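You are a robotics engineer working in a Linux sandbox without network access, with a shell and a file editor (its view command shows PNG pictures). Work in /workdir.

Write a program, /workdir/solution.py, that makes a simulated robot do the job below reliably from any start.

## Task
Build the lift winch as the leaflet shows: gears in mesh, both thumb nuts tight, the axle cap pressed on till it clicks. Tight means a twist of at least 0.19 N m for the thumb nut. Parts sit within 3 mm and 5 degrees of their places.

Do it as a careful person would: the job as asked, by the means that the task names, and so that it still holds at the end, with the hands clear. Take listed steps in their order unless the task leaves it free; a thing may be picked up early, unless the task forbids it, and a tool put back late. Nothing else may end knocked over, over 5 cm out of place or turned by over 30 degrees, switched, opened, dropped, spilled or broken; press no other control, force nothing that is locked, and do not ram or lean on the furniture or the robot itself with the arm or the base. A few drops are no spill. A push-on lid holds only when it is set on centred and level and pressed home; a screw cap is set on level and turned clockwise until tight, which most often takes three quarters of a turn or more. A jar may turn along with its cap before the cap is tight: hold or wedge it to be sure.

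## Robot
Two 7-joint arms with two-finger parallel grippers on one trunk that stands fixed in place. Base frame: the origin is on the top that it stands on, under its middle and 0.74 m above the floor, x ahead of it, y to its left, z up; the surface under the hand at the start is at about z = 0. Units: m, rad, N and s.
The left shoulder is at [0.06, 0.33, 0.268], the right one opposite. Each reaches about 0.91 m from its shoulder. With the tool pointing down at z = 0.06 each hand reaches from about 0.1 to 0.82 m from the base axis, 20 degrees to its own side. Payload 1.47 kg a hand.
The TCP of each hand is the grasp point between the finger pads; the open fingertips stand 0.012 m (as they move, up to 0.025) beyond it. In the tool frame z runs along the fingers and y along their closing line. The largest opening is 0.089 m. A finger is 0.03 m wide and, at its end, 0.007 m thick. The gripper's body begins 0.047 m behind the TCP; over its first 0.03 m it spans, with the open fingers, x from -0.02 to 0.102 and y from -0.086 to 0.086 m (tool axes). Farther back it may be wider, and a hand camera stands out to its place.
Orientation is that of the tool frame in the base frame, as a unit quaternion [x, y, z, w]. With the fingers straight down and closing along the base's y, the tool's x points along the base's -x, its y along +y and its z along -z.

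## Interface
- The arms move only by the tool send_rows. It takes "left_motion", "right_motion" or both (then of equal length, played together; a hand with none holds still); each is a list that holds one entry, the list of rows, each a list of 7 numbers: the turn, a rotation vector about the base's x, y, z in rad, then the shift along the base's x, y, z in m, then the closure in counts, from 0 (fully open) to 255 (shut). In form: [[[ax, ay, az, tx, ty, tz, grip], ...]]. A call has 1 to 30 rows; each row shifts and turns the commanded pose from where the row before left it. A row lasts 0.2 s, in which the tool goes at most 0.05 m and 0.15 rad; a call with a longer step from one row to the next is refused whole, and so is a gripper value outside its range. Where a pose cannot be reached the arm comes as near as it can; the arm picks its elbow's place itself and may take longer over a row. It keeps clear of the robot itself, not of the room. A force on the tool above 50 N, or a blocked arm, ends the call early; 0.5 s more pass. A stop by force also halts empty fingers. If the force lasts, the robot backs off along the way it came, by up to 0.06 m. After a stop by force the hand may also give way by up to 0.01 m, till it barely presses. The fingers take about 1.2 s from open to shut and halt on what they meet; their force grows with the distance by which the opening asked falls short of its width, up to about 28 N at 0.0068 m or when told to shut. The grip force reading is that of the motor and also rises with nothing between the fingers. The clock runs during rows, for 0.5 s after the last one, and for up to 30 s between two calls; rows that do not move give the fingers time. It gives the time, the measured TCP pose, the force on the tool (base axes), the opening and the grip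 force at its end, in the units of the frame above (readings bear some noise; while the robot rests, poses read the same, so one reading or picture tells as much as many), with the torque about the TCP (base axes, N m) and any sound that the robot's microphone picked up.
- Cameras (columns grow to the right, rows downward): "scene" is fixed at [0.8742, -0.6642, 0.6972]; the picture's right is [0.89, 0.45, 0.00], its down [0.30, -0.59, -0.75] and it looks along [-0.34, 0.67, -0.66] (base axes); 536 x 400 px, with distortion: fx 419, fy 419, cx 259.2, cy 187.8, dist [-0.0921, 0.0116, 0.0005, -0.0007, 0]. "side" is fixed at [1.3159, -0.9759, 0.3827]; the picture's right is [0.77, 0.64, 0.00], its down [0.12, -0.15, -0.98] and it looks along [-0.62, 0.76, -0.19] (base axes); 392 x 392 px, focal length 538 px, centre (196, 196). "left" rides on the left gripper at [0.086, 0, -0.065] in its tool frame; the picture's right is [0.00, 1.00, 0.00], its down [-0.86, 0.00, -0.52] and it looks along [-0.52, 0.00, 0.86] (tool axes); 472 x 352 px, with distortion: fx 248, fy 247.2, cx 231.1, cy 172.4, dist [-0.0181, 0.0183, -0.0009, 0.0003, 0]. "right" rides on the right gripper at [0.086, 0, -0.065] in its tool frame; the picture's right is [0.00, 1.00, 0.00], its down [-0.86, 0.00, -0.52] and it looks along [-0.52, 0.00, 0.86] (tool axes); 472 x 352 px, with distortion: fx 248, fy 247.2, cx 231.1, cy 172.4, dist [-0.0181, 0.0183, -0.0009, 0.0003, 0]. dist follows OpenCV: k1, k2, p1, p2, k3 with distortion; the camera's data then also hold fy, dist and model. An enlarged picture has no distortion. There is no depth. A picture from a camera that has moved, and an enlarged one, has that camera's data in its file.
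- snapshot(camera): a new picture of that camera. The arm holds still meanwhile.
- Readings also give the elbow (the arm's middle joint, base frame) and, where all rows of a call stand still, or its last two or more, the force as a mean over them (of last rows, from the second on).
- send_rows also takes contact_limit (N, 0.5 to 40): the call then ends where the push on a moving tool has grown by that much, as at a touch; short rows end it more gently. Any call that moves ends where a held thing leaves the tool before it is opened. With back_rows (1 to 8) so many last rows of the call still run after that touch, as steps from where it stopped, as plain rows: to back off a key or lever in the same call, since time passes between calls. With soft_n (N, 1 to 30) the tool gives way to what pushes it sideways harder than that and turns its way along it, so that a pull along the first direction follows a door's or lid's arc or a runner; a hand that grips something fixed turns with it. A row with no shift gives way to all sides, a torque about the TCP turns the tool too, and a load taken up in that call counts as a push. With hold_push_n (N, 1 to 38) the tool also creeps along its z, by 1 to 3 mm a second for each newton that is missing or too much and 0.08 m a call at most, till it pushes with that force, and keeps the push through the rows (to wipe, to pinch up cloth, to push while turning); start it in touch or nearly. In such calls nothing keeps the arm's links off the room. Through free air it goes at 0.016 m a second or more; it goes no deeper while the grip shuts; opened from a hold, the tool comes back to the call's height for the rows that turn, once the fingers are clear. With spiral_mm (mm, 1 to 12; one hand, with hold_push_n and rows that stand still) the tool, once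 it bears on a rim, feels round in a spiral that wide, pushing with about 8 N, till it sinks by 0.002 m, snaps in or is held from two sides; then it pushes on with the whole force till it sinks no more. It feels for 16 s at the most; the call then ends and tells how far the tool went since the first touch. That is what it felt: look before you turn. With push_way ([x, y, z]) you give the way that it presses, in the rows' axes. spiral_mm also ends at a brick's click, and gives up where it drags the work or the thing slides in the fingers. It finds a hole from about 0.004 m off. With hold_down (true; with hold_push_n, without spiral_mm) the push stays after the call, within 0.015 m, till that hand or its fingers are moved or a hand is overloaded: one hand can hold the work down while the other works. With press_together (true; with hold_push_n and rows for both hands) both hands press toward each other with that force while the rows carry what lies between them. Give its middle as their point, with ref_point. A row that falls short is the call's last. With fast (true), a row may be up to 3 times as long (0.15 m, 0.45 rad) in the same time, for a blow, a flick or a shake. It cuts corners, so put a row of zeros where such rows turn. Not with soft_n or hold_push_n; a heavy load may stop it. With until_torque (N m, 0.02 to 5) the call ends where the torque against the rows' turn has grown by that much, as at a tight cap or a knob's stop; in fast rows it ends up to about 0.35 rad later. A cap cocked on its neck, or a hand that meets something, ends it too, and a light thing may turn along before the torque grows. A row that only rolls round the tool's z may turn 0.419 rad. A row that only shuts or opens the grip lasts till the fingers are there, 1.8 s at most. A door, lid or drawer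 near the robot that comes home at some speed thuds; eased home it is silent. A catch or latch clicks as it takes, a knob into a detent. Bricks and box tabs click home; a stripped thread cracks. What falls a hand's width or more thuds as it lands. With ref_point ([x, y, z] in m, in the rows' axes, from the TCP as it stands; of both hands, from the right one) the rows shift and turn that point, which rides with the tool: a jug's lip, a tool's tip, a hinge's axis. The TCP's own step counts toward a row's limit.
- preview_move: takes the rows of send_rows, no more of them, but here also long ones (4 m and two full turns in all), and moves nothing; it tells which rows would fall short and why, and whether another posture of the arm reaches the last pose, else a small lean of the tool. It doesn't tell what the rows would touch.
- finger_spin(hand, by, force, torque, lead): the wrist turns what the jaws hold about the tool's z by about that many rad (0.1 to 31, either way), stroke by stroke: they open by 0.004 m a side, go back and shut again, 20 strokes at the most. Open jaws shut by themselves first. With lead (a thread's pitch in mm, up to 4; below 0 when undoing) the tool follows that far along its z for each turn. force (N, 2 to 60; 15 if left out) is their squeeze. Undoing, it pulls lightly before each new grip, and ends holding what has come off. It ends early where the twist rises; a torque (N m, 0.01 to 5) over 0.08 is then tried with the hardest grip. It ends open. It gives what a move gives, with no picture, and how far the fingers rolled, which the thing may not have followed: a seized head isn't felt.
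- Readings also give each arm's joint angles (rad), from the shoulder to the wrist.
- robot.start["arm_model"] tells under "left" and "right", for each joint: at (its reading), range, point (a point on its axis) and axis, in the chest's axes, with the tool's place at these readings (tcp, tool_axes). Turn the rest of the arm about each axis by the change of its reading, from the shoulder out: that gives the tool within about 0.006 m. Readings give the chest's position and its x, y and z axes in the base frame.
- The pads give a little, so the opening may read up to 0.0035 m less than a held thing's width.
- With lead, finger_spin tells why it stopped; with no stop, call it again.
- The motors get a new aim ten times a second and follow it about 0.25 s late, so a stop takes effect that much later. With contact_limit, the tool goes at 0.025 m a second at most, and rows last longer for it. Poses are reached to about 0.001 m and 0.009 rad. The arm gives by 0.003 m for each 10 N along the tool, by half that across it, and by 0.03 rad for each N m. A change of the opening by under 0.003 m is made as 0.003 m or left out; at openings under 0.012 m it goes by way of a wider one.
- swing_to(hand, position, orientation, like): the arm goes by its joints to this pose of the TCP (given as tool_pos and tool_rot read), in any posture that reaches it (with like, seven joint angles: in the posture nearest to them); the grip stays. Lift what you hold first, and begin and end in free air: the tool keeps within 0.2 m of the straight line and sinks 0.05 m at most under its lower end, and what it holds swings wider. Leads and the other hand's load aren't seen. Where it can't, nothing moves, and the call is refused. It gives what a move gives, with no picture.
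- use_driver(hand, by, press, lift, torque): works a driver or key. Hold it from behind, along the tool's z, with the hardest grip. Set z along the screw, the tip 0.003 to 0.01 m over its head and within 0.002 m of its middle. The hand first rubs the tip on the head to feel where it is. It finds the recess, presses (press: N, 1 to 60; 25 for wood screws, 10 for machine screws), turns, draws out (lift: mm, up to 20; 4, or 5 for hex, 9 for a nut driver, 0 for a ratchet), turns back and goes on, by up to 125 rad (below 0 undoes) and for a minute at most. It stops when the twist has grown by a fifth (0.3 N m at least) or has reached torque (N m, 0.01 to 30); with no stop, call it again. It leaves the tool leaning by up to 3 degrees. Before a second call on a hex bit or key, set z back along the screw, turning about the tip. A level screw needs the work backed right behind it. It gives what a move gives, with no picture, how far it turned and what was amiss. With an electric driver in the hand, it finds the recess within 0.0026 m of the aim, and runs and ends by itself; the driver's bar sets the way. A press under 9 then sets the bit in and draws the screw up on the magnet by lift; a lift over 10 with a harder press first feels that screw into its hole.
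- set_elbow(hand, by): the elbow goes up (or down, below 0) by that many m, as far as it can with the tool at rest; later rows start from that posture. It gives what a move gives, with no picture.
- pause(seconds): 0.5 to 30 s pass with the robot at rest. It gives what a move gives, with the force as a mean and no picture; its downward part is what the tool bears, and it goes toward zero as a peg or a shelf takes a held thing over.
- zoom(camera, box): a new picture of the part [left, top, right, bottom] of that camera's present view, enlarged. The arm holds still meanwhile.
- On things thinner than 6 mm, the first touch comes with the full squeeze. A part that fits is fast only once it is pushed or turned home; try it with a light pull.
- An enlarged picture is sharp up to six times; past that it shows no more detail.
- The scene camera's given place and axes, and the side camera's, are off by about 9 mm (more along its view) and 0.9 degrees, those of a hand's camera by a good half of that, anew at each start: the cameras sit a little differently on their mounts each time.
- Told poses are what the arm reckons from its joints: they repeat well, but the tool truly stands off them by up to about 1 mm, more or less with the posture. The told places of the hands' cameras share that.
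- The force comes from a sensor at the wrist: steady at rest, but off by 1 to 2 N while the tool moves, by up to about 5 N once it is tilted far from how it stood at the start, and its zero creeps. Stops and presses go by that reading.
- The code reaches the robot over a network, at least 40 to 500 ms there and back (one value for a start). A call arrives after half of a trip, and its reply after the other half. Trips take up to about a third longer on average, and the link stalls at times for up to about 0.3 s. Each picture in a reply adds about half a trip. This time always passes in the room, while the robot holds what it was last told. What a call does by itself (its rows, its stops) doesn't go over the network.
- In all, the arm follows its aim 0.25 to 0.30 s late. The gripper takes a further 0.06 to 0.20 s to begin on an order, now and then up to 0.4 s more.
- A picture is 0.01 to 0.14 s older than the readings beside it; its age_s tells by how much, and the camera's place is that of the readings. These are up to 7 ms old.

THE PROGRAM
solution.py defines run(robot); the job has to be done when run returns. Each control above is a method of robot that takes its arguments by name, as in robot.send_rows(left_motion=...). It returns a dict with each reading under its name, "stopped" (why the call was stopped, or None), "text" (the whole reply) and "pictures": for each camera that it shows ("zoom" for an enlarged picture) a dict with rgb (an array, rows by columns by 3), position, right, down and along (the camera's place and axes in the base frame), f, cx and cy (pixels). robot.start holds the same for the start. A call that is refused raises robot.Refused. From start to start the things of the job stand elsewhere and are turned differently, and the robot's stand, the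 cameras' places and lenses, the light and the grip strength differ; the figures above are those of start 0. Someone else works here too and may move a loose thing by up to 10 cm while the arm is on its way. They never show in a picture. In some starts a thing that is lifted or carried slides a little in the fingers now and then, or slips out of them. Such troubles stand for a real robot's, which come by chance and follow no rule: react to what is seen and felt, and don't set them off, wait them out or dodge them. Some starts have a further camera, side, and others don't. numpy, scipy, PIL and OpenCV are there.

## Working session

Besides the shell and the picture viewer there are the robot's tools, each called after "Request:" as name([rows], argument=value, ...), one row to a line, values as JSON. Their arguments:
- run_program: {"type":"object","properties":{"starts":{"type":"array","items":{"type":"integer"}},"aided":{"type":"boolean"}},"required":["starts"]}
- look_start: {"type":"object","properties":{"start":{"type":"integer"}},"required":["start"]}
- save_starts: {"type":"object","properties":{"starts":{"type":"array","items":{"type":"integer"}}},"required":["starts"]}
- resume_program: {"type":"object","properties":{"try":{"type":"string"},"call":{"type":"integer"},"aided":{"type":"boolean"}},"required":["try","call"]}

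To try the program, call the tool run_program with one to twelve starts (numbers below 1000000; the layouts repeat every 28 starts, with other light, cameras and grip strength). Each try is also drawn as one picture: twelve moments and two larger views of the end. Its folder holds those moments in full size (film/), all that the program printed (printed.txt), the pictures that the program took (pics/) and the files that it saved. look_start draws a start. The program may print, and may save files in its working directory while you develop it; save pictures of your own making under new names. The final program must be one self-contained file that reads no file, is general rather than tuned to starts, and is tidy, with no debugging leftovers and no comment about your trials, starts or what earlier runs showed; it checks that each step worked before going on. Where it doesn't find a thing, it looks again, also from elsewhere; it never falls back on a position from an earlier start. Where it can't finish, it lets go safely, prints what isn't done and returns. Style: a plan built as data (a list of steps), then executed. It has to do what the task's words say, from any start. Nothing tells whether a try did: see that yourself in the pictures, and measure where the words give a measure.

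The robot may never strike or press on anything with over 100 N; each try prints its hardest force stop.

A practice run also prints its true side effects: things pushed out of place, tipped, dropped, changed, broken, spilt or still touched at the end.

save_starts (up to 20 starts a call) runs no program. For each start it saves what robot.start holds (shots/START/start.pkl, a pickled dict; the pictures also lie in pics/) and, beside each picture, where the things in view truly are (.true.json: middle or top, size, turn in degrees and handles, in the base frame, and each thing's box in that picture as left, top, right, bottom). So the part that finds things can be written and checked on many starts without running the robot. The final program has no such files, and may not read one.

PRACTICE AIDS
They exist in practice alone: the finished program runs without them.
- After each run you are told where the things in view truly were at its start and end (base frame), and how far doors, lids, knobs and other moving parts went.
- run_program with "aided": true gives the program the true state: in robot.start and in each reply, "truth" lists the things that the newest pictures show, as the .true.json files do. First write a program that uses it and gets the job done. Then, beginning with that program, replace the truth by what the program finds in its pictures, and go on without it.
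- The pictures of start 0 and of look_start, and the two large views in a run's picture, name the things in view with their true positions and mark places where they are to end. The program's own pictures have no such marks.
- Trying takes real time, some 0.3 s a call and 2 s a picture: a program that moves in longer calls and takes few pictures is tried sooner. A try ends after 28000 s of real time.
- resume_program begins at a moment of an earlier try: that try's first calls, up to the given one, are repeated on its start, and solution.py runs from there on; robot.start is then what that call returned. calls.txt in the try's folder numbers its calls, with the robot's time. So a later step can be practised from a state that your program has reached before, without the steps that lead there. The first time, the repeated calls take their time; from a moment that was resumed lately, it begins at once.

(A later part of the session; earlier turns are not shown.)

```bash
cd /workdir; cat src/c_fitting.py src/d_search.py
```

```text
# --------------------------------------------------------------------------------------
# Pictures, and fitting shapes to them
# --------------------------------------------------------------------------------------

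class Camera:
    """How a camera truly sits, as a correction to its told pose."""

    def __init__(self):
        self.correction = np.eye(4)


class View:
    """One picture, freed of distortion. blinds are (volume, pose) pairs that hide things."""

    def __init__(self, picture, camera, blinds=()):
        self.camera, self.blinds = camera, list(blinds)
        self.f = float(picture["f"])
        self.centre = np.array([picture["cx"], picture["cy"]], float) - 0.5
        self.rgb = np.ascontiguousarray(picture["rgb"])
        if picture.get("dist") is not None:
            lens = np.array([[self.f, 0, self.centre[0]], [0, self.f, self.centre[1]], [0, 0, 1]])
            true_lens = lens.copy()
            true_lens[1, 1] = picture.get("fy", self.f)
            self.rgb = cv2.undistort(self.rgb, true_lens, np.array(picture["dist"], float), None, lens)
        axes = np.array([picture["right"], picture["down"], picture["along"]]).T
        self.told = pose(picture["position"], Rotation.from_matrix(axes).as_matrix())
        self.size = np.array(self.rgb.shape[1::-1])
        self.cache = {}

    @property
    def pose(self):
        return self.told @ self.camera.correction

    @property
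    def eye(self):
        return self.pose[:3, 3]

    def project(self, points):
        local = apply(inverse(self.pose), points)
        return local[..., :2] / np.maximum(local[..., 2:], 1e-3) * self.f + self.centre

    def scale(self, point):
        """Pixels per metre at the point."""
        return self.f / max(apply(inverse(self.pose), point)[2], 0.02)

    def rays(self, pixels):
        flat = (np.asarray(pixels, float) - self.centre) / self.f
        return unit(np.concatenate([flat, np.ones_like(flat[..., :1])], -1) @ self.pose[:3, :3].T)

    def on_level(self, pixels, z):
        rays = self.rays(pixels)
        return self.eye + rays * (z - self.eye[2]) / np.minimum(rays[..., 2:], -1e-3)

    def shows(self, points, blinds=(), border=3):
        pixels = self.project(points)
        shown = ((pixels > border) & (pixels < self.size - 1 - border)).all(1)
        for volume, frame in [*self.blinds, *blinds]:
            back = inverse(frame)
            local, eye = apply(back, points), apply(back, self.eye)
            off_line = np.linalg.norm(np.cross(unit(local - eye), volume.middle - eye), axis=1)
            near = shown & (off_line < volume.radius)
            shown[near] = ~volume.hides(local[near], eye)
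        return shown

    def smooth(self, sigma):
        """The picture blurred, on a scale that gives dark and bright edges a like weight."""
        sigma = 0.7 * 2.0 ** max(0, round(np.log2(sigma / 0.7)))
        if sigma not in self.cache:
            blurred = cv2.GaussianBlur(self.rgb.astype(np.float32), (0, 0), sigma)
            self.cache[sigma] = np.log(blurred + 60)
        return self.cache[sigma]


def stitch(tiles):
    """Join enlarged pictures that were taken from one place into a single picture."""
    f = tiles[0]["f"]
    spans = np.array([[-tile["cx"], -tile["cy"], tile["rgb"].shape[1] - tile["cx"],
                       tile["rgb"].shape[0] - tile["cy"]] for tile in tiles])
    spans *= f / np.array([[tile["f"]] for tile in tiles])
    centre = -spans[:, :2].min(0)
    width, height = (spans[:, 2:].max(0) + centre).astype(int)
    rgb = np.zeros((height, width, 3), np.uint8)
    for border in (cv2.BORDER_REPLICATE, cv2.BORDER_TRANSPARENT):
        for tile, span in zip(tiles, spans):
            scale = f / tile["f"]
            x, y = span[:2] + centre + (scale - 1) / 2
            cv2.warpAffine(tile["rgb"], np.array([[scale, 0, x], [0, scale, y]]), (width, height), rgb,
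                           cv2.INTER_LINEAR, border)
    return dict(tiles[0], rgb=rgb, cx=centre[0], cy=centre[1])


def sample(image, pixels):
    grid = pixels.astype(np.float32)
    return cv2.remap(image, grid[..., 0], grid[..., 1], cv2.INTER_LINEAR, None, cv2.BORDER_REPLICATE)


def seen_edges(shape, frame, view, blinds=()):
    """The shape's edge samples in the view: points in its own frame, pixels and edge normals."""
    chosen = shape.edges(apply(inverse(frame), view.eye))
    chosen = chosen[view.shows(apply(frame, shape.points[chosen]), blinds)]
    points = shape.points[chosen]
    pixels = view.project(apply(frame, points))
    along = unit(view.project(apply(frame, points + shape.tangents[chosen] * 0.1 * MM)) - pixels)
    return points, pixels, along[:, ::-1] * (1, -1)


def edges_across(view, pixels, normals, reach):
    """The three best edges within reach of each pixel along its normal: offsets and weights."""
    step = max(0.6, reach / 10)
    count = int(np.ceil(reach / step)) + 2
    image = view.smooth(step)
    offsets = np.arange(-count, count + 1) * step
    line = pixels[:, None] + offsets[:, None] * normals[:, None]
    aside = normals[:, None, ::-1] * (1, -1) * step
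    left, middle, right = (sample(image, line + aside * k) for k in (-1, 0, 1))
    profile = (left + middle + right) / 3
    across = np.linalg.norm(profile[:, 2:] - profile[:, :-2], axis=2)
    along = np.linalg.norm(right - left, axis=2)[:, 1:-1]
    before, here, after = across[:, :-2], across[:, 1:-1], across[:, 2:]
    straight = np.clip(1.25 - 1.6 * along[:, 1:-1] / (here + 1e-6), 0, 1)
    strength = here ** 2 / (here ** 2 + 0.05 ** 2) * straight
    strength *= (here > before) & (here >= after) & (here > 0.25 * across.max(1, keepdims=True))
    places = offsets[2:-2] + step * 0.5 * (before - after) / np.minimum(before - 2 * here + after, -1e-6)
    best = np.argsort(-strength * np.exp(-0.5 * (offsets[2:-2] / reach) ** 2), 1)[:, :3]
    return np.take_along_axis(places, best, 1), np.take_along_axis(strength, best, 1)


class Matches:
    """A shape's edge samples in one view, each with the picture's edges near it."""

    def __init__(self, shape, frame, view, reach, blinds=(), fixed=False):
        self.view, self.fixed = view, frame if fixed else None
        self.points, self.pixels, self.normals = seen_edges(shape, frame, view, blinds)
        self.scale = view.scale(apply(frame, shape.middle))
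        self.reach = max(reach * self.scale, 1.8)
        if len(self.points):
            self.offsets, self.weights = edges_across(view, self.pixels, self.normals, self.reach)

    def errors(self, frame, tolerance):
        """Each sample's distance to its likeliest edge in pixels, and the trust in it."""
        moved = ((self.view.project(apply(frame, self.points)) - self.pixels) * self.normals).sum(1)
        errors = self.offsets - moved[:, None]
        trust = self.weights / (1 + (errors / tolerance) ** 2) ** 2
        best = trust.argmax(1)[:, None]
        return np.take_along_axis(errors, best, 1)[:, 0], np.take_along_axis(trust, best, 1)[:, 0]

    def slopes(self, frame, middle):
        """How the samples move with the shape (about its middle) and with the camera."""
        camera = self.view.pose
        world = apply(frame, self.points)
        local = apply(inverse(camera), world)
        depth = local[:, 2:]
        inward = -(self.normals * local[:, :2]).sum(1, keepdims=True) / depth
        pull = np.hstack([self.normals, inward]) * self.view.f / depth
        push = pull @ camera[:3, :3].T * (self.fixed is None)
        return np.hstack([push, np.cross(world - middle, push), -pull, -np.cross(local, pull)])


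def fit(shape, frame, views, reaches=(3, 1.5, 0.7), blinds=(), leeway=(20, 30), axes=np.eye(3),
        camera=None, anchors=()):
    """Move the shape till its edges lie on the pictures' edges, searched within reaches (mm).

    leeway is how far the first pose may be off, in mm and degrees, as a whole or along and
    about the axes. Given a camera, its correction is fitted too, also to the anchors: known
    (shape, pose, view). Returns the pose and the share of the edges that the pictures bear out.
    """
    first = frame
    stiffness = np.diag(np.repeat([1, 1, 20 * MM, 0.05], 3) ** -2.0)
    for block, spread in ((slice(0, 3), np.multiply(leeway[0], MM)), (slice(3, 6), np.radians(leeway[1]))):
        stiffness[block, block] = axes * spread ** -2.0 @ axes.T
    free = 12 if camera else 6
    for reach in reaches:
        matches = [Matches(shape, frame, view, reach * MM, blinds) for view in views]
        matches += [Matches(*anchor, reach * MM, fixed=True) for anchor in anchors]
        matches = [match for match in matches if len(match.points)]
        for narrowing in (0.8, 0.5, 0.35, 0.35):
            middle = apply(frame, shape.middle)
            drift = np.r_[middle - apply(first, shape.middle), rotation_between(first, frame), np.zeros(6)]
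            curvature, gradient = stiffness.copy(), -stiffness @ drift
            for match in matches:
                tolerance, place = match.reach * narrowing, frame if match.fixed is None else match.fixed
                errors, trust = match.errors(place, tolerance)
                slopes = match.slopes(place, middle)
                slopes[:, 6:] *= match.view.camera is camera
                weighted = slopes.T * trust / (2 * tolerance) ** 2
                curvature += weighted @ slopes
                gradient += weighted @ errors
            step = np.linalg.solve(curvature[:free, :free], gradient[:free])
            frame = pose(middle) @ nudge(step) @ pose(-middle) @ frame
            if camera:
                camera.correction = camera.correction @ nudge(step[6:])
    trust = [match.errors(frame, max(1.2, 0.6 * MM * match.scale))[1] for match in matches if match.fixed is None]
    return frame, float(sum(map(np.sum, trust)) / (sum(map(len, trust)) + 10))


# --------------------------------------------------------------------------------------
# Searching pictures for shapes
# --------------------------------------------------------------------------------------

DIRECTIONS = 8


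def ramp(value, start, end):
    return np.clip((value - start) / (end - start), 0, 1)


def tint(rgb, colour):
    """How well each pixel fits the colour, from 0 to 1."""
    red, green, blue = np.moveaxis(np.log(rgb.astype(np.float32) + 8), -1, 0)
    warmth, yellow, light = red - green, green - blue, np.exp(green) - 8
    ruddy = ramp(warmth - 0.35 * yellow, 0.12, 0.3)
    neutral = ramp(warmth, 0.36, 0.26) * ramp(yellow, -0.2, -0.1)
    return {
        "red": lambda: ruddy,
        "blue": lambda: ramp(-yellow - warmth, 0.08, 0.25),
        "gold": lambda: np.maximum(ramp(yellow, 0.52, 0.72) * (1 - ruddy), 0.7 * ramp(light, 225, 245)),
        "wood": lambda: ramp(warmth, 0, 0.07) * ramp(yellow, 0.12, 0.22) * ramp(yellow, 1.0, 0.75) * (1 - ruddy),
        "black": lambda: neutral * ramp(yellow, 0.6, 0.4) * ramp(light, 125, 60),
        "white": lambda: neutral * ramp(yellow, 0.36, 0.22) * ramp(warmth, -0.09, -0.01) * ramp(light, 70, 130),
        "any": lambda: np.ones_like(light),
        "green": lambda: ramp(warmth, 0.12, 0.04) * neutral * ramp(light, 230, 170),
    }[colour]()


class Maps:
    """A picture, shrunk by a power of two, as maps of edges by direction and of colours."""

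    def __init__(self, rgb, level):
        self.rgb, self.shrink, self.tints = rgb, 2 ** level, {}
        for _ in range(level):
            self.rgb = cv2.pyrDown(self.rgb)
        image = np.log(cv2.GaussianBlur(self.rgb.astype(np.float32), (0, 0), 0.8) + 60)
        dx, dy = (cv2.Sobel(image, -1, *order, ksize=3) / 4 for order in ((1, 0), (0, 1)))
        energy = (dx * dx + dy * dy).sum(2) + 0.08 ** 2
        self.slant = (dx * dx - dy * dy).sum(2) / energy, (2 * dx * dy).sum(2) / energy
        self.strength = np.hypot(*self.slant)

    def edges(self):
        disc, maps = cv2.getStructuringElement(cv2.MORPH_ELLIPSE, (3, 3)), []
        for angle in np.arange(DIRECTIONS) * 2 * np.pi / DIRECTIONS:
            along = self.slant[0] * np.float32(np.cos(angle)) + self.slant[1] * np.float32(np.sin(angle))
            along = np.maximum(along, 0) ** 3 / (self.strength ** 2 + 1e-6)
            maps.append(cv2.GaussianBlur(cv2.dilate(along, disc), (0, 0), 1))
        maps = np.array(maps)
        return np.uint8(np.clip(maps - 0.4 * np.roll(maps, DIRECTIONS // 2, 0), 0, 1) * 255)

    def tint(self, colour):
        if colour not in self.tints:
            self.tints[colour] = np.uint8(tint(cv2.GaussianBlur(self.rgb, (3, 3), 0), colour) * 255)
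        return self.tints[colour]

    def read(self, view, maps, layers, points, offsets):
        """Per offset, the sum of the maps at the points so shifted, and how many are in view."""
        lens = np.array([[view.f, 0, view.centre[0]], [0, view.f, view.centre[1]], [0, 0, self.shrink]])
        lens = lens @ view.pose[:3, :3].T
        x, y, depth = np.float32(lens @ (points - view.eye).T)[:, None] + np.float32(lens @ offsets.T)[..., None]
        depth = np.maximum(depth, 1e-3)
        x, y = (x / depth + 0.5).astype(np.int32), (y / depth + 0.5).astype(np.int32)
        height, width = self.rgb.shape[:2]
        inside = (x > 0) & (x < width) & (y > 0) & (y < height)
        values = maps.ravel()[((layers * height + y) * width + x) * inside] * inside
        return values.sum(1) / 255, inside.sum(1)


def maps_of(view, point, grain):
    """The view's maps in which grain (m) at the point takes up two or three pixels."""
    level = max(0, round(np.log2(view.scale(point) * grain / 2.5)))
    if ("maps", level) not in view.cache:
        view.cache["maps", level] = Maps(view.rgb, level)
    return view.cache["maps", level]


def lattice(reach, spacing, third=(0,)):
    """Points in a disc, at each of the heights."""
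    line = np.arange(-(reach // spacing), reach // spacing + 1) * spacing
    points = np.array(list(itertools.product(line, line, third)))
    return points[np.hypot(points[:, 0], points[:, 1]) <= reach + spacing / 2]


def colour_factor(share):
    return 0.2 + 0.8 * ramp(share, 0.1, 0.65)


def scan(thing, frame, offsets, views, grain):
    """A rough score for the thing at the frame, for each shift of it."""
    sums = np.zeros((2, 2, len(offsets)))
    for view in views:
        maps, eye = maps_of(view, apply(frame, thing.shape.middle), grain), apply(inverse(frame), view.eye)
        chosen = thing.shape.edges(eye, 70)
        points = apply(frame, thing.shape.points[chosen])
        along = view.project(points + thing.shape.tangents[chosen] @ frame[:3, :3].T * MM) - view.project(points)
        layers = np.round(np.arctan2(along[:, 0], -along[:, 1]) / np.pi * DIRECTIONS).astype(np.int32) % DIRECTIONS
        core = apply(frame, thing.shape.core)
        for total, images, which, where in ((sums[0], maps.edges, layers, points),
                                            (sums[1], maps.tint(thing.colour), 0, core)):
            found, count = maps.read(view, images, which, where, offsets)
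            total += found, count + 0.1 * (len(where) - count)
    edges, colour = sums[:, 0] / (sums[:, 1] + 1)
    return edges * colour_factor(colour)


def colour_share(thing, frame, views, blinds):
    core = apply(frame, thing.shape.core)
    pixels = [(view, view.project(core[view.shows(core, blinds)])) for view in views]
    shares = [tint(sample(view.rgb, found[None])[0], thing.colour) for view, found in pixels if len(found)]
    return np.concatenate(shares).mean() if shares else 0.0


def refine(thing, frame, views, grain, blinds=(), **options):
    """The thing's pose near the frame, and a score from 0 to 1."""
    reaches = [reach for reach in grain / MM * np.array([1.6, 1, 0.5, 0.25, 0.12]) if reach > 0.45]
    frame, edges = fit(thing.shape, frame, views, reaches, blinds, **options)
    return frame, edges * colour_factor(colour_share(thing, frame, views, blinds))


def best_of(found):
    """The (pose, score) with the highest score."""
    return max(found, key=lambda entry: entry[1], default=(None, 0.0))


def locate(thing, frames, offsets, views, grain, blinds=(), tries=4, allowed=None, **options):
    """The best (pose, score) among the frames, each shifted by each of the offsets."""
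    rough = []
    for frame in frames:
        scores = scan(thing, frame, offsets, views, grain)
        for _ in range(1 + tries // len(frames)):
            best = scores.argmax()
            rough.append((scores[best], pose(offsets[best]) @ frame))
            scores[np.linalg.norm(offsets - offsets[best], axis=1) < 3 * grain] = 0
    rough = [frame for _, frame in sorted(rough, key=lambda entry: -entry[0])]
    rough = itertools.islice(filter(allowed, rough) if allowed else rough, tries)
    found = [refine(thing, frame, views, grain, blinds, **options) for frame in rough]
    return best_of(entry for entry in found if not allowed or allowed(entry[0]))


@functools.cache
def resting_poses(kind, upright):
    """Ways for a part to stand, or else to lean or lie, on z = 0 with its middle over the origin."""
    step = np.clip(np.degrees(6 * MM / kind.shape.radius), 12, 26)
    rolls = np.arange(0, kind.period or 1, 15 if upright else 45)
    tilts = [0] if upright else np.linspace(0, 90, round(90 / step) + 1)[1:]
    if not upright and not kind.reversible:
        tilts = [*tilts, *(180 - tilts[-2::-1]), 180]
    if kind.flats and not upright:
        tilts, rolls = (22, 90, 158, 180), (0, 90, 180, 270)
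    frames = []
    for tilt in tilts:
        around = 360 if kind.flats and tilt else 360 * np.sin(np.radians(tilt)) + 1
        for bearing, roll in itertools.product(np.linspace(0, 360, int(around / step) + 1, endpoint=False), rolls):
            frame = turn("z", bearing) @ turn("y", tilt) @ turn("z", roll) @ pose(-kind.shape.middle)
            frames.append(shift(z=-apply(frame, kind.shape.bulk.corners)[:, 2].min()) @ frame)
    return frames


def blurred_at(image, pixels, sigma):
    small = cv2.resize(np.float32(image), None, fx=0.25, fy=0.25, interpolation=cv2.INTER_AREA)
    columns, rows = np.minimum(pixels // 4, np.array(small.shape[::-1]) - 1).astype(int).T
    return cv2.GaussianBlur(small, (0, 0), sigma / 4)[rows, columns]


def promise(views, area, blinds, colour, size):
    """How much each point of the area looks like something of that colour and size."""
    total, witnesses = np.zeros((2, len(area)))
    for view in views:
        middle = view.on_level(view.centre, 0)
        maps, shown = maps_of(view, middle, 2 * MM), view.shows(area, blinds, 12)
        pixels, spread = view.project(area[shown]) / maps.shrink, size * view.scale(middle) / maps.shrink
        strength, *leanings = (blurred_at(each, pixels, spread / 2) for each in (maps.strength, *maps.slant))
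        share = blurred_at(maps.tint(colour), pixels, spread / 5) / 255
        total[shown] += np.sqrt(np.abs(strength - np.hypot(*leanings))) * (np.minimum(share, 0.8) + 0.05)
        witnesses += shown
    return total / (witnesses + 0.5)


def peaks(area, values, apart, count):
    """The points of the area with the highest values, no two of them close together."""
    values, found = values.copy(), []
    for _ in range(count):
        found.append(area[values.argmax()] * (1, 1, 0))
        values[np.hypot(*(area - found[-1])[:, :2].T) < apart] = -np.inf
    return found
```

```bash
cd /workdir; cat src/e_chain.py src/f_world.py
```

```text
# --------------------------------------------------------------------------------------
# An arm's joints
# --------------------------------------------------------------------------------------

DOWN = turn("y", 180)


def skew(vector):
    return np.cross(np.eye(3), vector)


class Chain:
    """Forward and inverse kinematics, from the arm model that the robot tells."""

    def __init__(self, model, chest, side):
        self.side = side  # 1 for the left arm, -1 for the right one
        self.at = np.array(model["at"])
        self.limits = np.array(model["range"])
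        self.points = apply(chest, model["point"])
        self.axes = unit(np.array(model["axis"]) @ chest[:3, :3].T)
        self.tool = chest @ pose(model["tcp"], Rotation.from_matrix(np.array(model["tool_axes"]).T).as_matrix())
        self.skews = np.array([skew(axis) for axis in self.axes])
        self.squares = self.skews @ self.skews
        self.owners, self.centres, self.radii = map(np.array, zip(*self.casing()))

    def casing(self):
        """Balls that cover the links: the link, the centre and the radius of each."""
        _, shoulder, upper, elbow, wrist, _, flange = self.points
        rising, inward = unit(upper - shoulder), -self.side * self.axes[1]
        fore = self.axes[4] * np.sign(self.axes[4] @ (wrist - elbow))
        for along, aside in ((0, 0.085), (0.06, 0.085), (0.12, 0.075), (0.15, 0.02), (0.21, 0)):
            yield 1, shoulder + rising * along + inward * aside, 0.05
        for aside in (-0.05, 0, 0.05):
            yield 2, elbow + self.axes[3] * aside, 0.048
        for back in (0.25, 0.19, 0.12, 0.06, 0):
            yield 4, wrist - fore * back, 0.047
        yield 4, wrist - self.side * self.axes[5] * 0.04, 0.042
        for back in (0.185, 0.25):
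            yield 5, apply(self.tool, (0, 0, -back)), 0.048

    def balls(self, joints):
        links = self.links(joints)[self.owners]
        return np.einsum("kij,kj->ki", links[:, :3, :3], self.centres) + links[:, :3, 3]

    def links(self, joints):
        """How far each link has moved from where the model has it."""
        angles = (joints - self.at)[:, None, None]
        links = np.tile(np.eye(4), (7, 1, 1))
        links[:, :3, :3] += np.sin(angles) * self.skews + (1 - np.cos(angles)) * self.squares
        links[:, :3, 3] = self.points - np.einsum("kij,kj->ki", links[:, :3, :3], self.points)
        for k in range(1, 7):
            links[k] = links[k - 1] @ links[k]
        return links

    def tool_at(self, joints):
        return self.links(joints)[-1] @ self.tool

    def solve(self, goal, joints, free=range(7)):
        """Joint angles near the given ones that reach the goal, or None."""
        joints, free = np.array(joints, float), list(free)
        for _ in range(30):
            links = self.links(joints)
            tool = links[-1] @ self.tool
            error = np.r_[goal[:3, 3] - tool[:3, 3], 0.3 * cv2.Rodrigues(goal[:3, :3] @ tool[:3, :3].T)[0].ravel()]
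            if np.abs(error).max() < 0.2 * MM:
                return joints
            axes = np.einsum("kij,kj->ki", links[:, :3, :3], self.axes)
            points = np.einsum("kij,kj->ki", links[:, :3, :3], self.points) + links[:, :3, 3]
            slopes = np.hstack([np.cross(axes, tool[:3, 3] - points), 0.3 * axes])[free]
            step = slopes @ np.linalg.solve(slopes.T @ slopes + 1e-4 * np.eye(6), error)
            joints[free] += step * min(1, 0.6 / np.abs(step).max())
        return None

    def spare(self, joints):
        """How far the joint nearest to its limit is from it."""
        return min((joints - self.limits[:, 0]).min(), (self.limits[:, 1] - joints).min())

    def postures(self, goal, spare=0.1):
        """Joint angles that reach the goal, with the elbow up and swivelled to either side."""
        wrist = apply(goal, (0, 0, -0.25)) - self.points[0]
        bearing = -self.side * np.arctan2(wrist[1], wrist[0])
        for swivel in (0, -0.45, -0.9, 0.45, 0.9):
            seed = np.array([bearing - swivel, 0.2, swivel, 1.7, 0, 1.24, 0])
            tool = self.tool_at(seed)
            roll = inverse(tool) @ tip_over(goal[:3, 2], tool[:3, 2]) @ goal
            seed[6] = np.arctan2(roll[1, 0], roll[0, 0]) * np.sign(self.axes[6] @ self.tool[:3, 2])
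            joints = self.solve(goal, seed, (0, 1, 3, 4, 5, 6))
            if joints is None and swivel == 0:
                return
            if joints is not None:
                joints[[4, 6]] = wrap(joints[[4, 6]], 2 * np.pi)
                if self.spare(joints) > spare:
                    yield joints


# --------------------------------------------------------------------------------------
# The gripper, in mm in its tool frame
# --------------------------------------------------------------------------------------

OPENINGS = (0, 10.3, 19, 36.7, 54.2, 68.4, 88.8)
COUNTS = (255, 225, 200, 150, 100, 60, 0)
FINGERTIPS = (24.7, 25.5, 25.5, 24.9, 22.4, 19.5, 13)  # how far they reach beyond the TCP
PAD_HALF_WIDTH, PAD_LENGTH = 15 * MM, 38 * MM


def fingertip(opening):
    return np.interp(opening / MM, OPENINGS, FINGERTIPS) * MM


def fingers(millimetres):
    inner, tip, palm = millimetres / 2, fingertip(millimetres * MM) / MM, 50 + 0.4 * millimetres
    pieces = [prism(oblong(-15, 15, inner, inner + 7), tip - 16, tip),
              prism(oblong(-15, 15, inner, inner + 13), tip - 38, tip - 16),
              np.array([ring(oblong(-18, 18, 8, palm), -47),
                        ring(oblong(-15, 15, inner + 2, inner + 22), tip - 38)])]
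    return pieces + [apply(turn("z", 180), piece) for piece in pieces]


def jaws(opening):
    """The two fingertips as the hand's camera sees them."""
    inner, tip = opening / MM / 2, fingertip(opening) / MM - 2.2
    pieces = [prism(oblong(-15, 15, inner + 2, inner + 7), tip - 37.5, tip),
              prism(oblong(-14, 14, inner, inner + 2), tip - 36.5, tip - 1)]
    return Shape(pieces + [apply(turn("z", 180), piece) for piece in pieces], spacing=1.5)


def under_fingers(opening):
    inner, tip = opening / MM / 2, fingertip(opening) / MM
    piece = prism(oblong(-15, 15, inner, inner + 7), tip, tip + 10)
    return Shape([piece, apply(turn("z", 180), piece)])


@functools.cache
def gripper_at(millimetres):
    palm = 50 + 0.4 * millimetres
    return Shape(fingers(millimetres) + [prism(oblong(-30, 30, -palm, palm), -80, -47),
                                         prism(oblong(0, 104, -25, 25), -110, -52),
                                         prism(oblong(-57, 42, -55, 55), -150, -77)], spacing=3)


def gripper(opening):
    return gripper_at(round(opening / MM))


# --------------------------------------------------------------------------------------
# What is known of the things on the table
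# --------------------------------------------------------------------------------------

SURE, DOUBTFUL = 0.36, 0.18  # scores of a part's fit


class Trouble(Exception):
    """Something did not go as meant."""


class NoWay(Trouble):
    """An arm cannot get to a pose; nothing has moved."""


class Hopeless(Trouble):
    """Trying again would not help."""


@dataclass(eq=False)
class Thing:
    name: str
    shape: Shape
    colour: str
    margin: float = 1.2 * MM  # the least distance to keep from it
    kind: Kind = None
    frame: np.ndarray = None  # None while it is held or not found
    seat: np.ndarray = None  # its pose on the base, once it is fitted
    not_at: list = field(default_factory=list)  # places where a close look did not find it

    @property
    def middle(self):
        return apply(self.frame, self.shape.middle)


class World:
    def __init__(self):
        self.base = Thing("winch base", BASE, "green")
        self.board = Thing("project board", BOARD, "wood")
        self.leaflet = Thing("leaflet", LEAFLET, "white", 6 * MM)
        self.tub = Thing("tub", None, "blue", 8 * MM)
        self.parts = [Thing(name, kind.shape, kind.colour, kind=kind)
                      for name, kind in KIT.items() for _ in range(kind.count)]
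        self.bumps = []  # where a finger has met something that is not known otherwise
        self.stale = False  # whether things may have moved since the table was last looked over
        self.cap_clicked = False  # whether a click was heard since a part was last picked up
        self.clear_spots = []  # places on the board that look bare

    def things(self, without=()):
        everything = [self.board, self.base, *self.parts, *self.bumps, self.leaflet, self.tub]
        return [thing for thing in everything if thing.frame is not None and thing not in without]

    def fitted(self):
        return [part for part in self.parts if part.seat is not None]

    def loose(self):
        return [part for part in self.parts if part.seat is None]

    def level(self, points):
        """The height of the table, the board, the base or a fitted part under each point."""
        levels, ground = np.zeros(len(points)), points * (1, 1, 0)
        for thing in (self.board, self.base, *self.fitted()):
            near = np.hypot(*(ground - thing.middle)[:, :2].T) < thing.shape.bulk.radius
            back, sky = inverse(thing.frame), thing.middle * (1, 1, 0) + 20 * UP
            free = thing.shape.bulk.clear_share(apply(back, ground[near]), apply(back, sky), 0)
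            levels[near] = np.maximum(levels[near], (1 - free) * sky[2])
        return levels

    def is_possible(self, part, frame):
        """Whether the part can rest at this pose: not sunk, afloat, or inside another thing."""
        corners = apply(frame, part.shape.bulk.corners)
        over = (corners[:, 2] - self.level(corners)).min()
        near_base = np.linalg.norm((corners.mean(0) - self.base.middle)[:2]) < 0.12
        if corners[:, 2].min() < -5 * MM or over > (0.09 if near_base else 0.016):
            return False
        core = apply(frame, part.shape.core)
        if any(np.linalg.norm(core.mean(0) - place) < 8 * MM for place in part.not_at):
            return False
        return all(np.mean(thing.shape.distance(apply(inverse(thing.frame), core)) < -MM) < 0.2
                   for thing in self.things([part, *self.bumps])
                   if np.linalg.norm(thing.middle - core[0]) < thing.shape.radius + 0.1)

    def place_base(self, frame):
        self.base.frame = frame
        for part in self.fitted():
            part.frame = frame @ part.seat

    def blinds(self, without=()):
        return [(thing.shape.bulk, thing.frame) for thing in self.things([*without, *self.bumps])]

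    def hidden_share(self, part, eye):
        points = apply(part.frame, part.shape.core)
        return np.any([volume.hides(apply(inverse(frame), points), apply(inverse(frame), eye))
                       for volume, frame in self.blinds([part])], 0).mean()

    def room(self, shape, frame, without=(), enough=25 * MM):
        """How much room the shape has at this pose, beyond the margins; no more than enough."""
        room = min(enough, apply(frame, shape.bulk.corners)[:, 2].min() - self.board.margin)
        for thing in self.things(without):
            if room < 0:
                break
            gap = thing.shape.bulk.gap(shape.bulk, inverse(thing.frame) @ frame, room + thing.margin)
            room = gap - thing.margin
        return room

    def room_for_balls(self, centres, radii):
        room = (centres[:, 2] - radii).min()
        for thing in self.things():
            near = np.linalg.norm(centres - thing.middle, axis=1) < thing.shape.bulk.radius + 0.12
            if near.any():
                gaps = thing.shape.bulk.distance(apply(inverse(thing.frame), centres[near])) - radii[near]
                room = min(room, gaps.min() - thing.margin)
        return room

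    def area(self):
        """Points a little over all places where a loose part may lie."""
        xs, ys = np.arange(-0.40, 0.21, 4 * MM), np.arange(-0.56, 0.64, 4 * MM)
        points = apply(self.board.frame, list(itertools.product(xs, ys, [0])))
        points[:, 2] = self.level(points) + 10 * MM
        return points

    def look_at_spot(self, part, spot, views, upright):
        """The part's best (pose, score) near the spot, either standing or any other way."""
        shape = part.shape
        grain = float(np.clip(shape.radius / 14, 2 * MM, 5 * MM))
        views = [view for view in views if view.shows([spot + 0.02 * UP], border=10)[0]]
        views = sorted(views, key=lambda view: -view.scale(spot))[:4 if upright else 3]
        if not views:
            return None, 0.0
        levels, counts = np.unique(np.round(self.level(spot + lattice(30 * MM, 3 * MM)) / grain), return_counts=True)
        levels = levels[counts > 0.06 * counts.sum()] * grain
        if part.kind.flats:
            levels = np.r_[levels, levels + 9 * MM]
        frames = [pose(spot) @ frame for frame in resting_poses(part.kind, upright)]
        frame, score = locate(part, frames, lattice(max(14 * MM, shape.radius), grain, levels), views, grain,
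                              self.blinds([self.board, part]), tries=2 if upright else 5,
                              allowed=lambda frame: self.is_possible(part, frame), leeway=(8, 15))
        if frame is None:
            return None, 0.0
        witnesses = sum(view.shows(apply(frame, shape.core)).mean() for view in views)
        return frame, score * min(1, witnesses / 2) * part.kind.likelihood(frame) ** 2

    def look_for(self, part, views, upright):
        """The part's best (pose, score) in views of the whole table."""
        area, size = self.area(), np.sort(part.shape.high - part.shape.low)[1]
        values = promise(views, area, self.blinds([self.board]), part.colour, size)
        best = None, 0.0
        for spot in peaks(area, values, max(14 * MM, part.shape.radius), 12 if upright else 7):
            for posture in {True, upright}:
                best = best_of([best, self.look_at_spot(part, spot, views, posture)])
            if best[1] > SURE:
                break
        return best

    def find_parts(self, views, parts, least):
        """Bear out the parts' poses, and look for those that are not where they were."""
        for part in parts:
            if part.frame is not None:
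                frame, score = refine(part, part.frame, views, 3 * MM, self.blinds([part]), leeway=(8, 15))
                log("kept", part.name, score, inverse(part.frame) @ frame)
                part.frame = frame if score > 0.8 * SURE else None
        for upright, needed in ((True, SURE), (False, least)):
            for part in parts:
                if part.frame is None:
                    frame, score = self.look_for(part, views, upright)
                    log("search", part.name, upright, score, frame)
                    part.frame = part.kind.right_way_up(frame) if score > needed else None

    def close_fit(self, part, views):
        """The part's best (pose, score) near where it is thought to be, in close views of it."""
        kind, middle, blinds = part.kind, pose(part.middle), self.blinds([part])
        frames = [part.frame @ turn("z", roll) for roll in np.arange(0, kind.period % 360 or 1, 22.5)]
        if not kind.reversible:
            frames.append(middle @ turn(part.frame[:3, 0], 180) @ inverse(middle) @ part.frame)
        frames += [self.look_at_spot(part, part.middle * (1, 1, 0), views, upright)[0] for upright in (True, False)]
        found = [refine(part, frame, views, 2.5 * MM, blinds) for frame in frames if frame is not None]
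        log("candidates", [(round(kind.tilt(f)), round(s, 2)) for f, s in found])
        frame, score = best_of(entry for entry in found if self.is_possible(part, entry[0]))
        if frame is None:
            return None, 0.0
        frame = kind.right_way_up(frame)
        if kind.tilt(frame) < max(3, np.degrees(2 * MM / part.shape.radius)):
            middle = pose(apply(frame, part.shape.middle))
            frame = middle @ tip_over(frame[:3, 2], UP) @ inverse(middle) @ frame
            frame, _ = fit(part.shape, frame, views, (1, 0.6), blinds, (5, (0.01, 0.01, 10)))
        return frame, score

    def track(self, thing, views, reach, yaws, grain):
        """The best (pose, score) of a large thing that stands within reach of where it was."""
        middle = pose(thing.middle)
        frames = [middle @ turn("z", yaw) @ inverse(middle) @ thing.frame for yaw in yaws]
        return locate(thing, frames, lattice(reach, grain), views, grain, self.blinds([thing]),
                      leeway=((30, 30, 0.1), (0.01, 0.01, 10)))

    def find_fixtures(self, views):
        """Bear out the poses of the base, the board and the leaflet, or find where they have gone."""
        for thing in (self.base, self.board, self.leaflet):
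            frame, score = self.track(thing, views, 10 * MM, (0,), 5 * MM)
            log("fixture", thing.name, score, inverse(thing.frame) @ frame)
            if score < 0.3:
                moved, moved_score = self.track(thing, views, 0.12, range(0, 360, 5), 7 * MM)
                log("fixture far", thing.name, moved_score, inverse(thing.frame) @ moved)
                frame = moved if moved_score > 1.5 * score else frame
            if thing is not self.base:
                thing.frame = frame
                continue
            self.place_base(frame)
            free, _ = fit(BASE, frame, views, (5, 3, 1.5, 0.7), self.blinds([thing]))
            if np.abs(apply(free, BASE.corners) - apply(frame, BASE.corners)).max() > 3 * MM:
                self.place_base(free)

    def find_clear_spots(self, views):
        xs, ys = np.arange(-0.15, 0.11, 4 * MM), np.arange(-0.28, 0.33, 4 * MM)
        area = apply(self.board.frame, list(itertools.product(xs, ys, [BOARD_TOP + 3 * MM])))
        clutter = promise(views, area, [], "any", 10 * MM).reshape(len(xs), -1)
        disc = cv2.getStructuringElement(cv2.MORPH_ELLIPSE, (19, 19))
        clutter = cv2.dilate(clutter, disc, borderValue=1) + cv2.GaussianBlur(clutter, (0, 0), 10)
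        self.clear_spots = [spot + BOARD_TOP * UP for spot in peaks(area, -clutter.ravel(), 0.045, 10)]

    def find_tub(self, views):
        """Box in the large patch that looks blue at its foot and its rim in all views that show it."""
        grid = np.stack(np.meshgrid(np.arange(0, 700, 5), np.arange(-750, 750, 5), [0]), -1)[:, :, 0]
        votes, witnesses = np.zeros((2, *grid.shape[:2]))
        for view, points in itertools.product(views, (grid * MM, (grid + UP * TUB_RIM) * MM)):
            shown = view.shows(points.reshape(-1, 3)).reshape(votes.shape)
            votes += shown & (tint(sample(view.rgb, view.project(points)), self.tub.colour) > 0.5)
            witnesses += shown
        mask = cv2.morphologyEx(np.uint8((votes >= 2) & (votes > 0.6 * witnesses)), cv2.MORPH_OPEN, np.ones((3, 3)))
        count, labels = cv2.connectedComponents(mask)
        patch = max((grid[labels == label] for label in range(1, count)), key=len, default=None)
        if patch is not None and np.ptp(patch, 0).max() > 80:
            (_, y0, _), (x1, y1, _) = patch.min(0) - 5, patch.max(0) + 5
            self.tub.shape = Shape([prism(oblong(0, x1, y0, y1), 0, TUB_RIM),
                                    prism(oblong(0, x1 - 20, y0 + 20, y1 - 20), 0, TUB_LOAD)], spacing=50)
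            self.tub.frame = np.eye(4)
```

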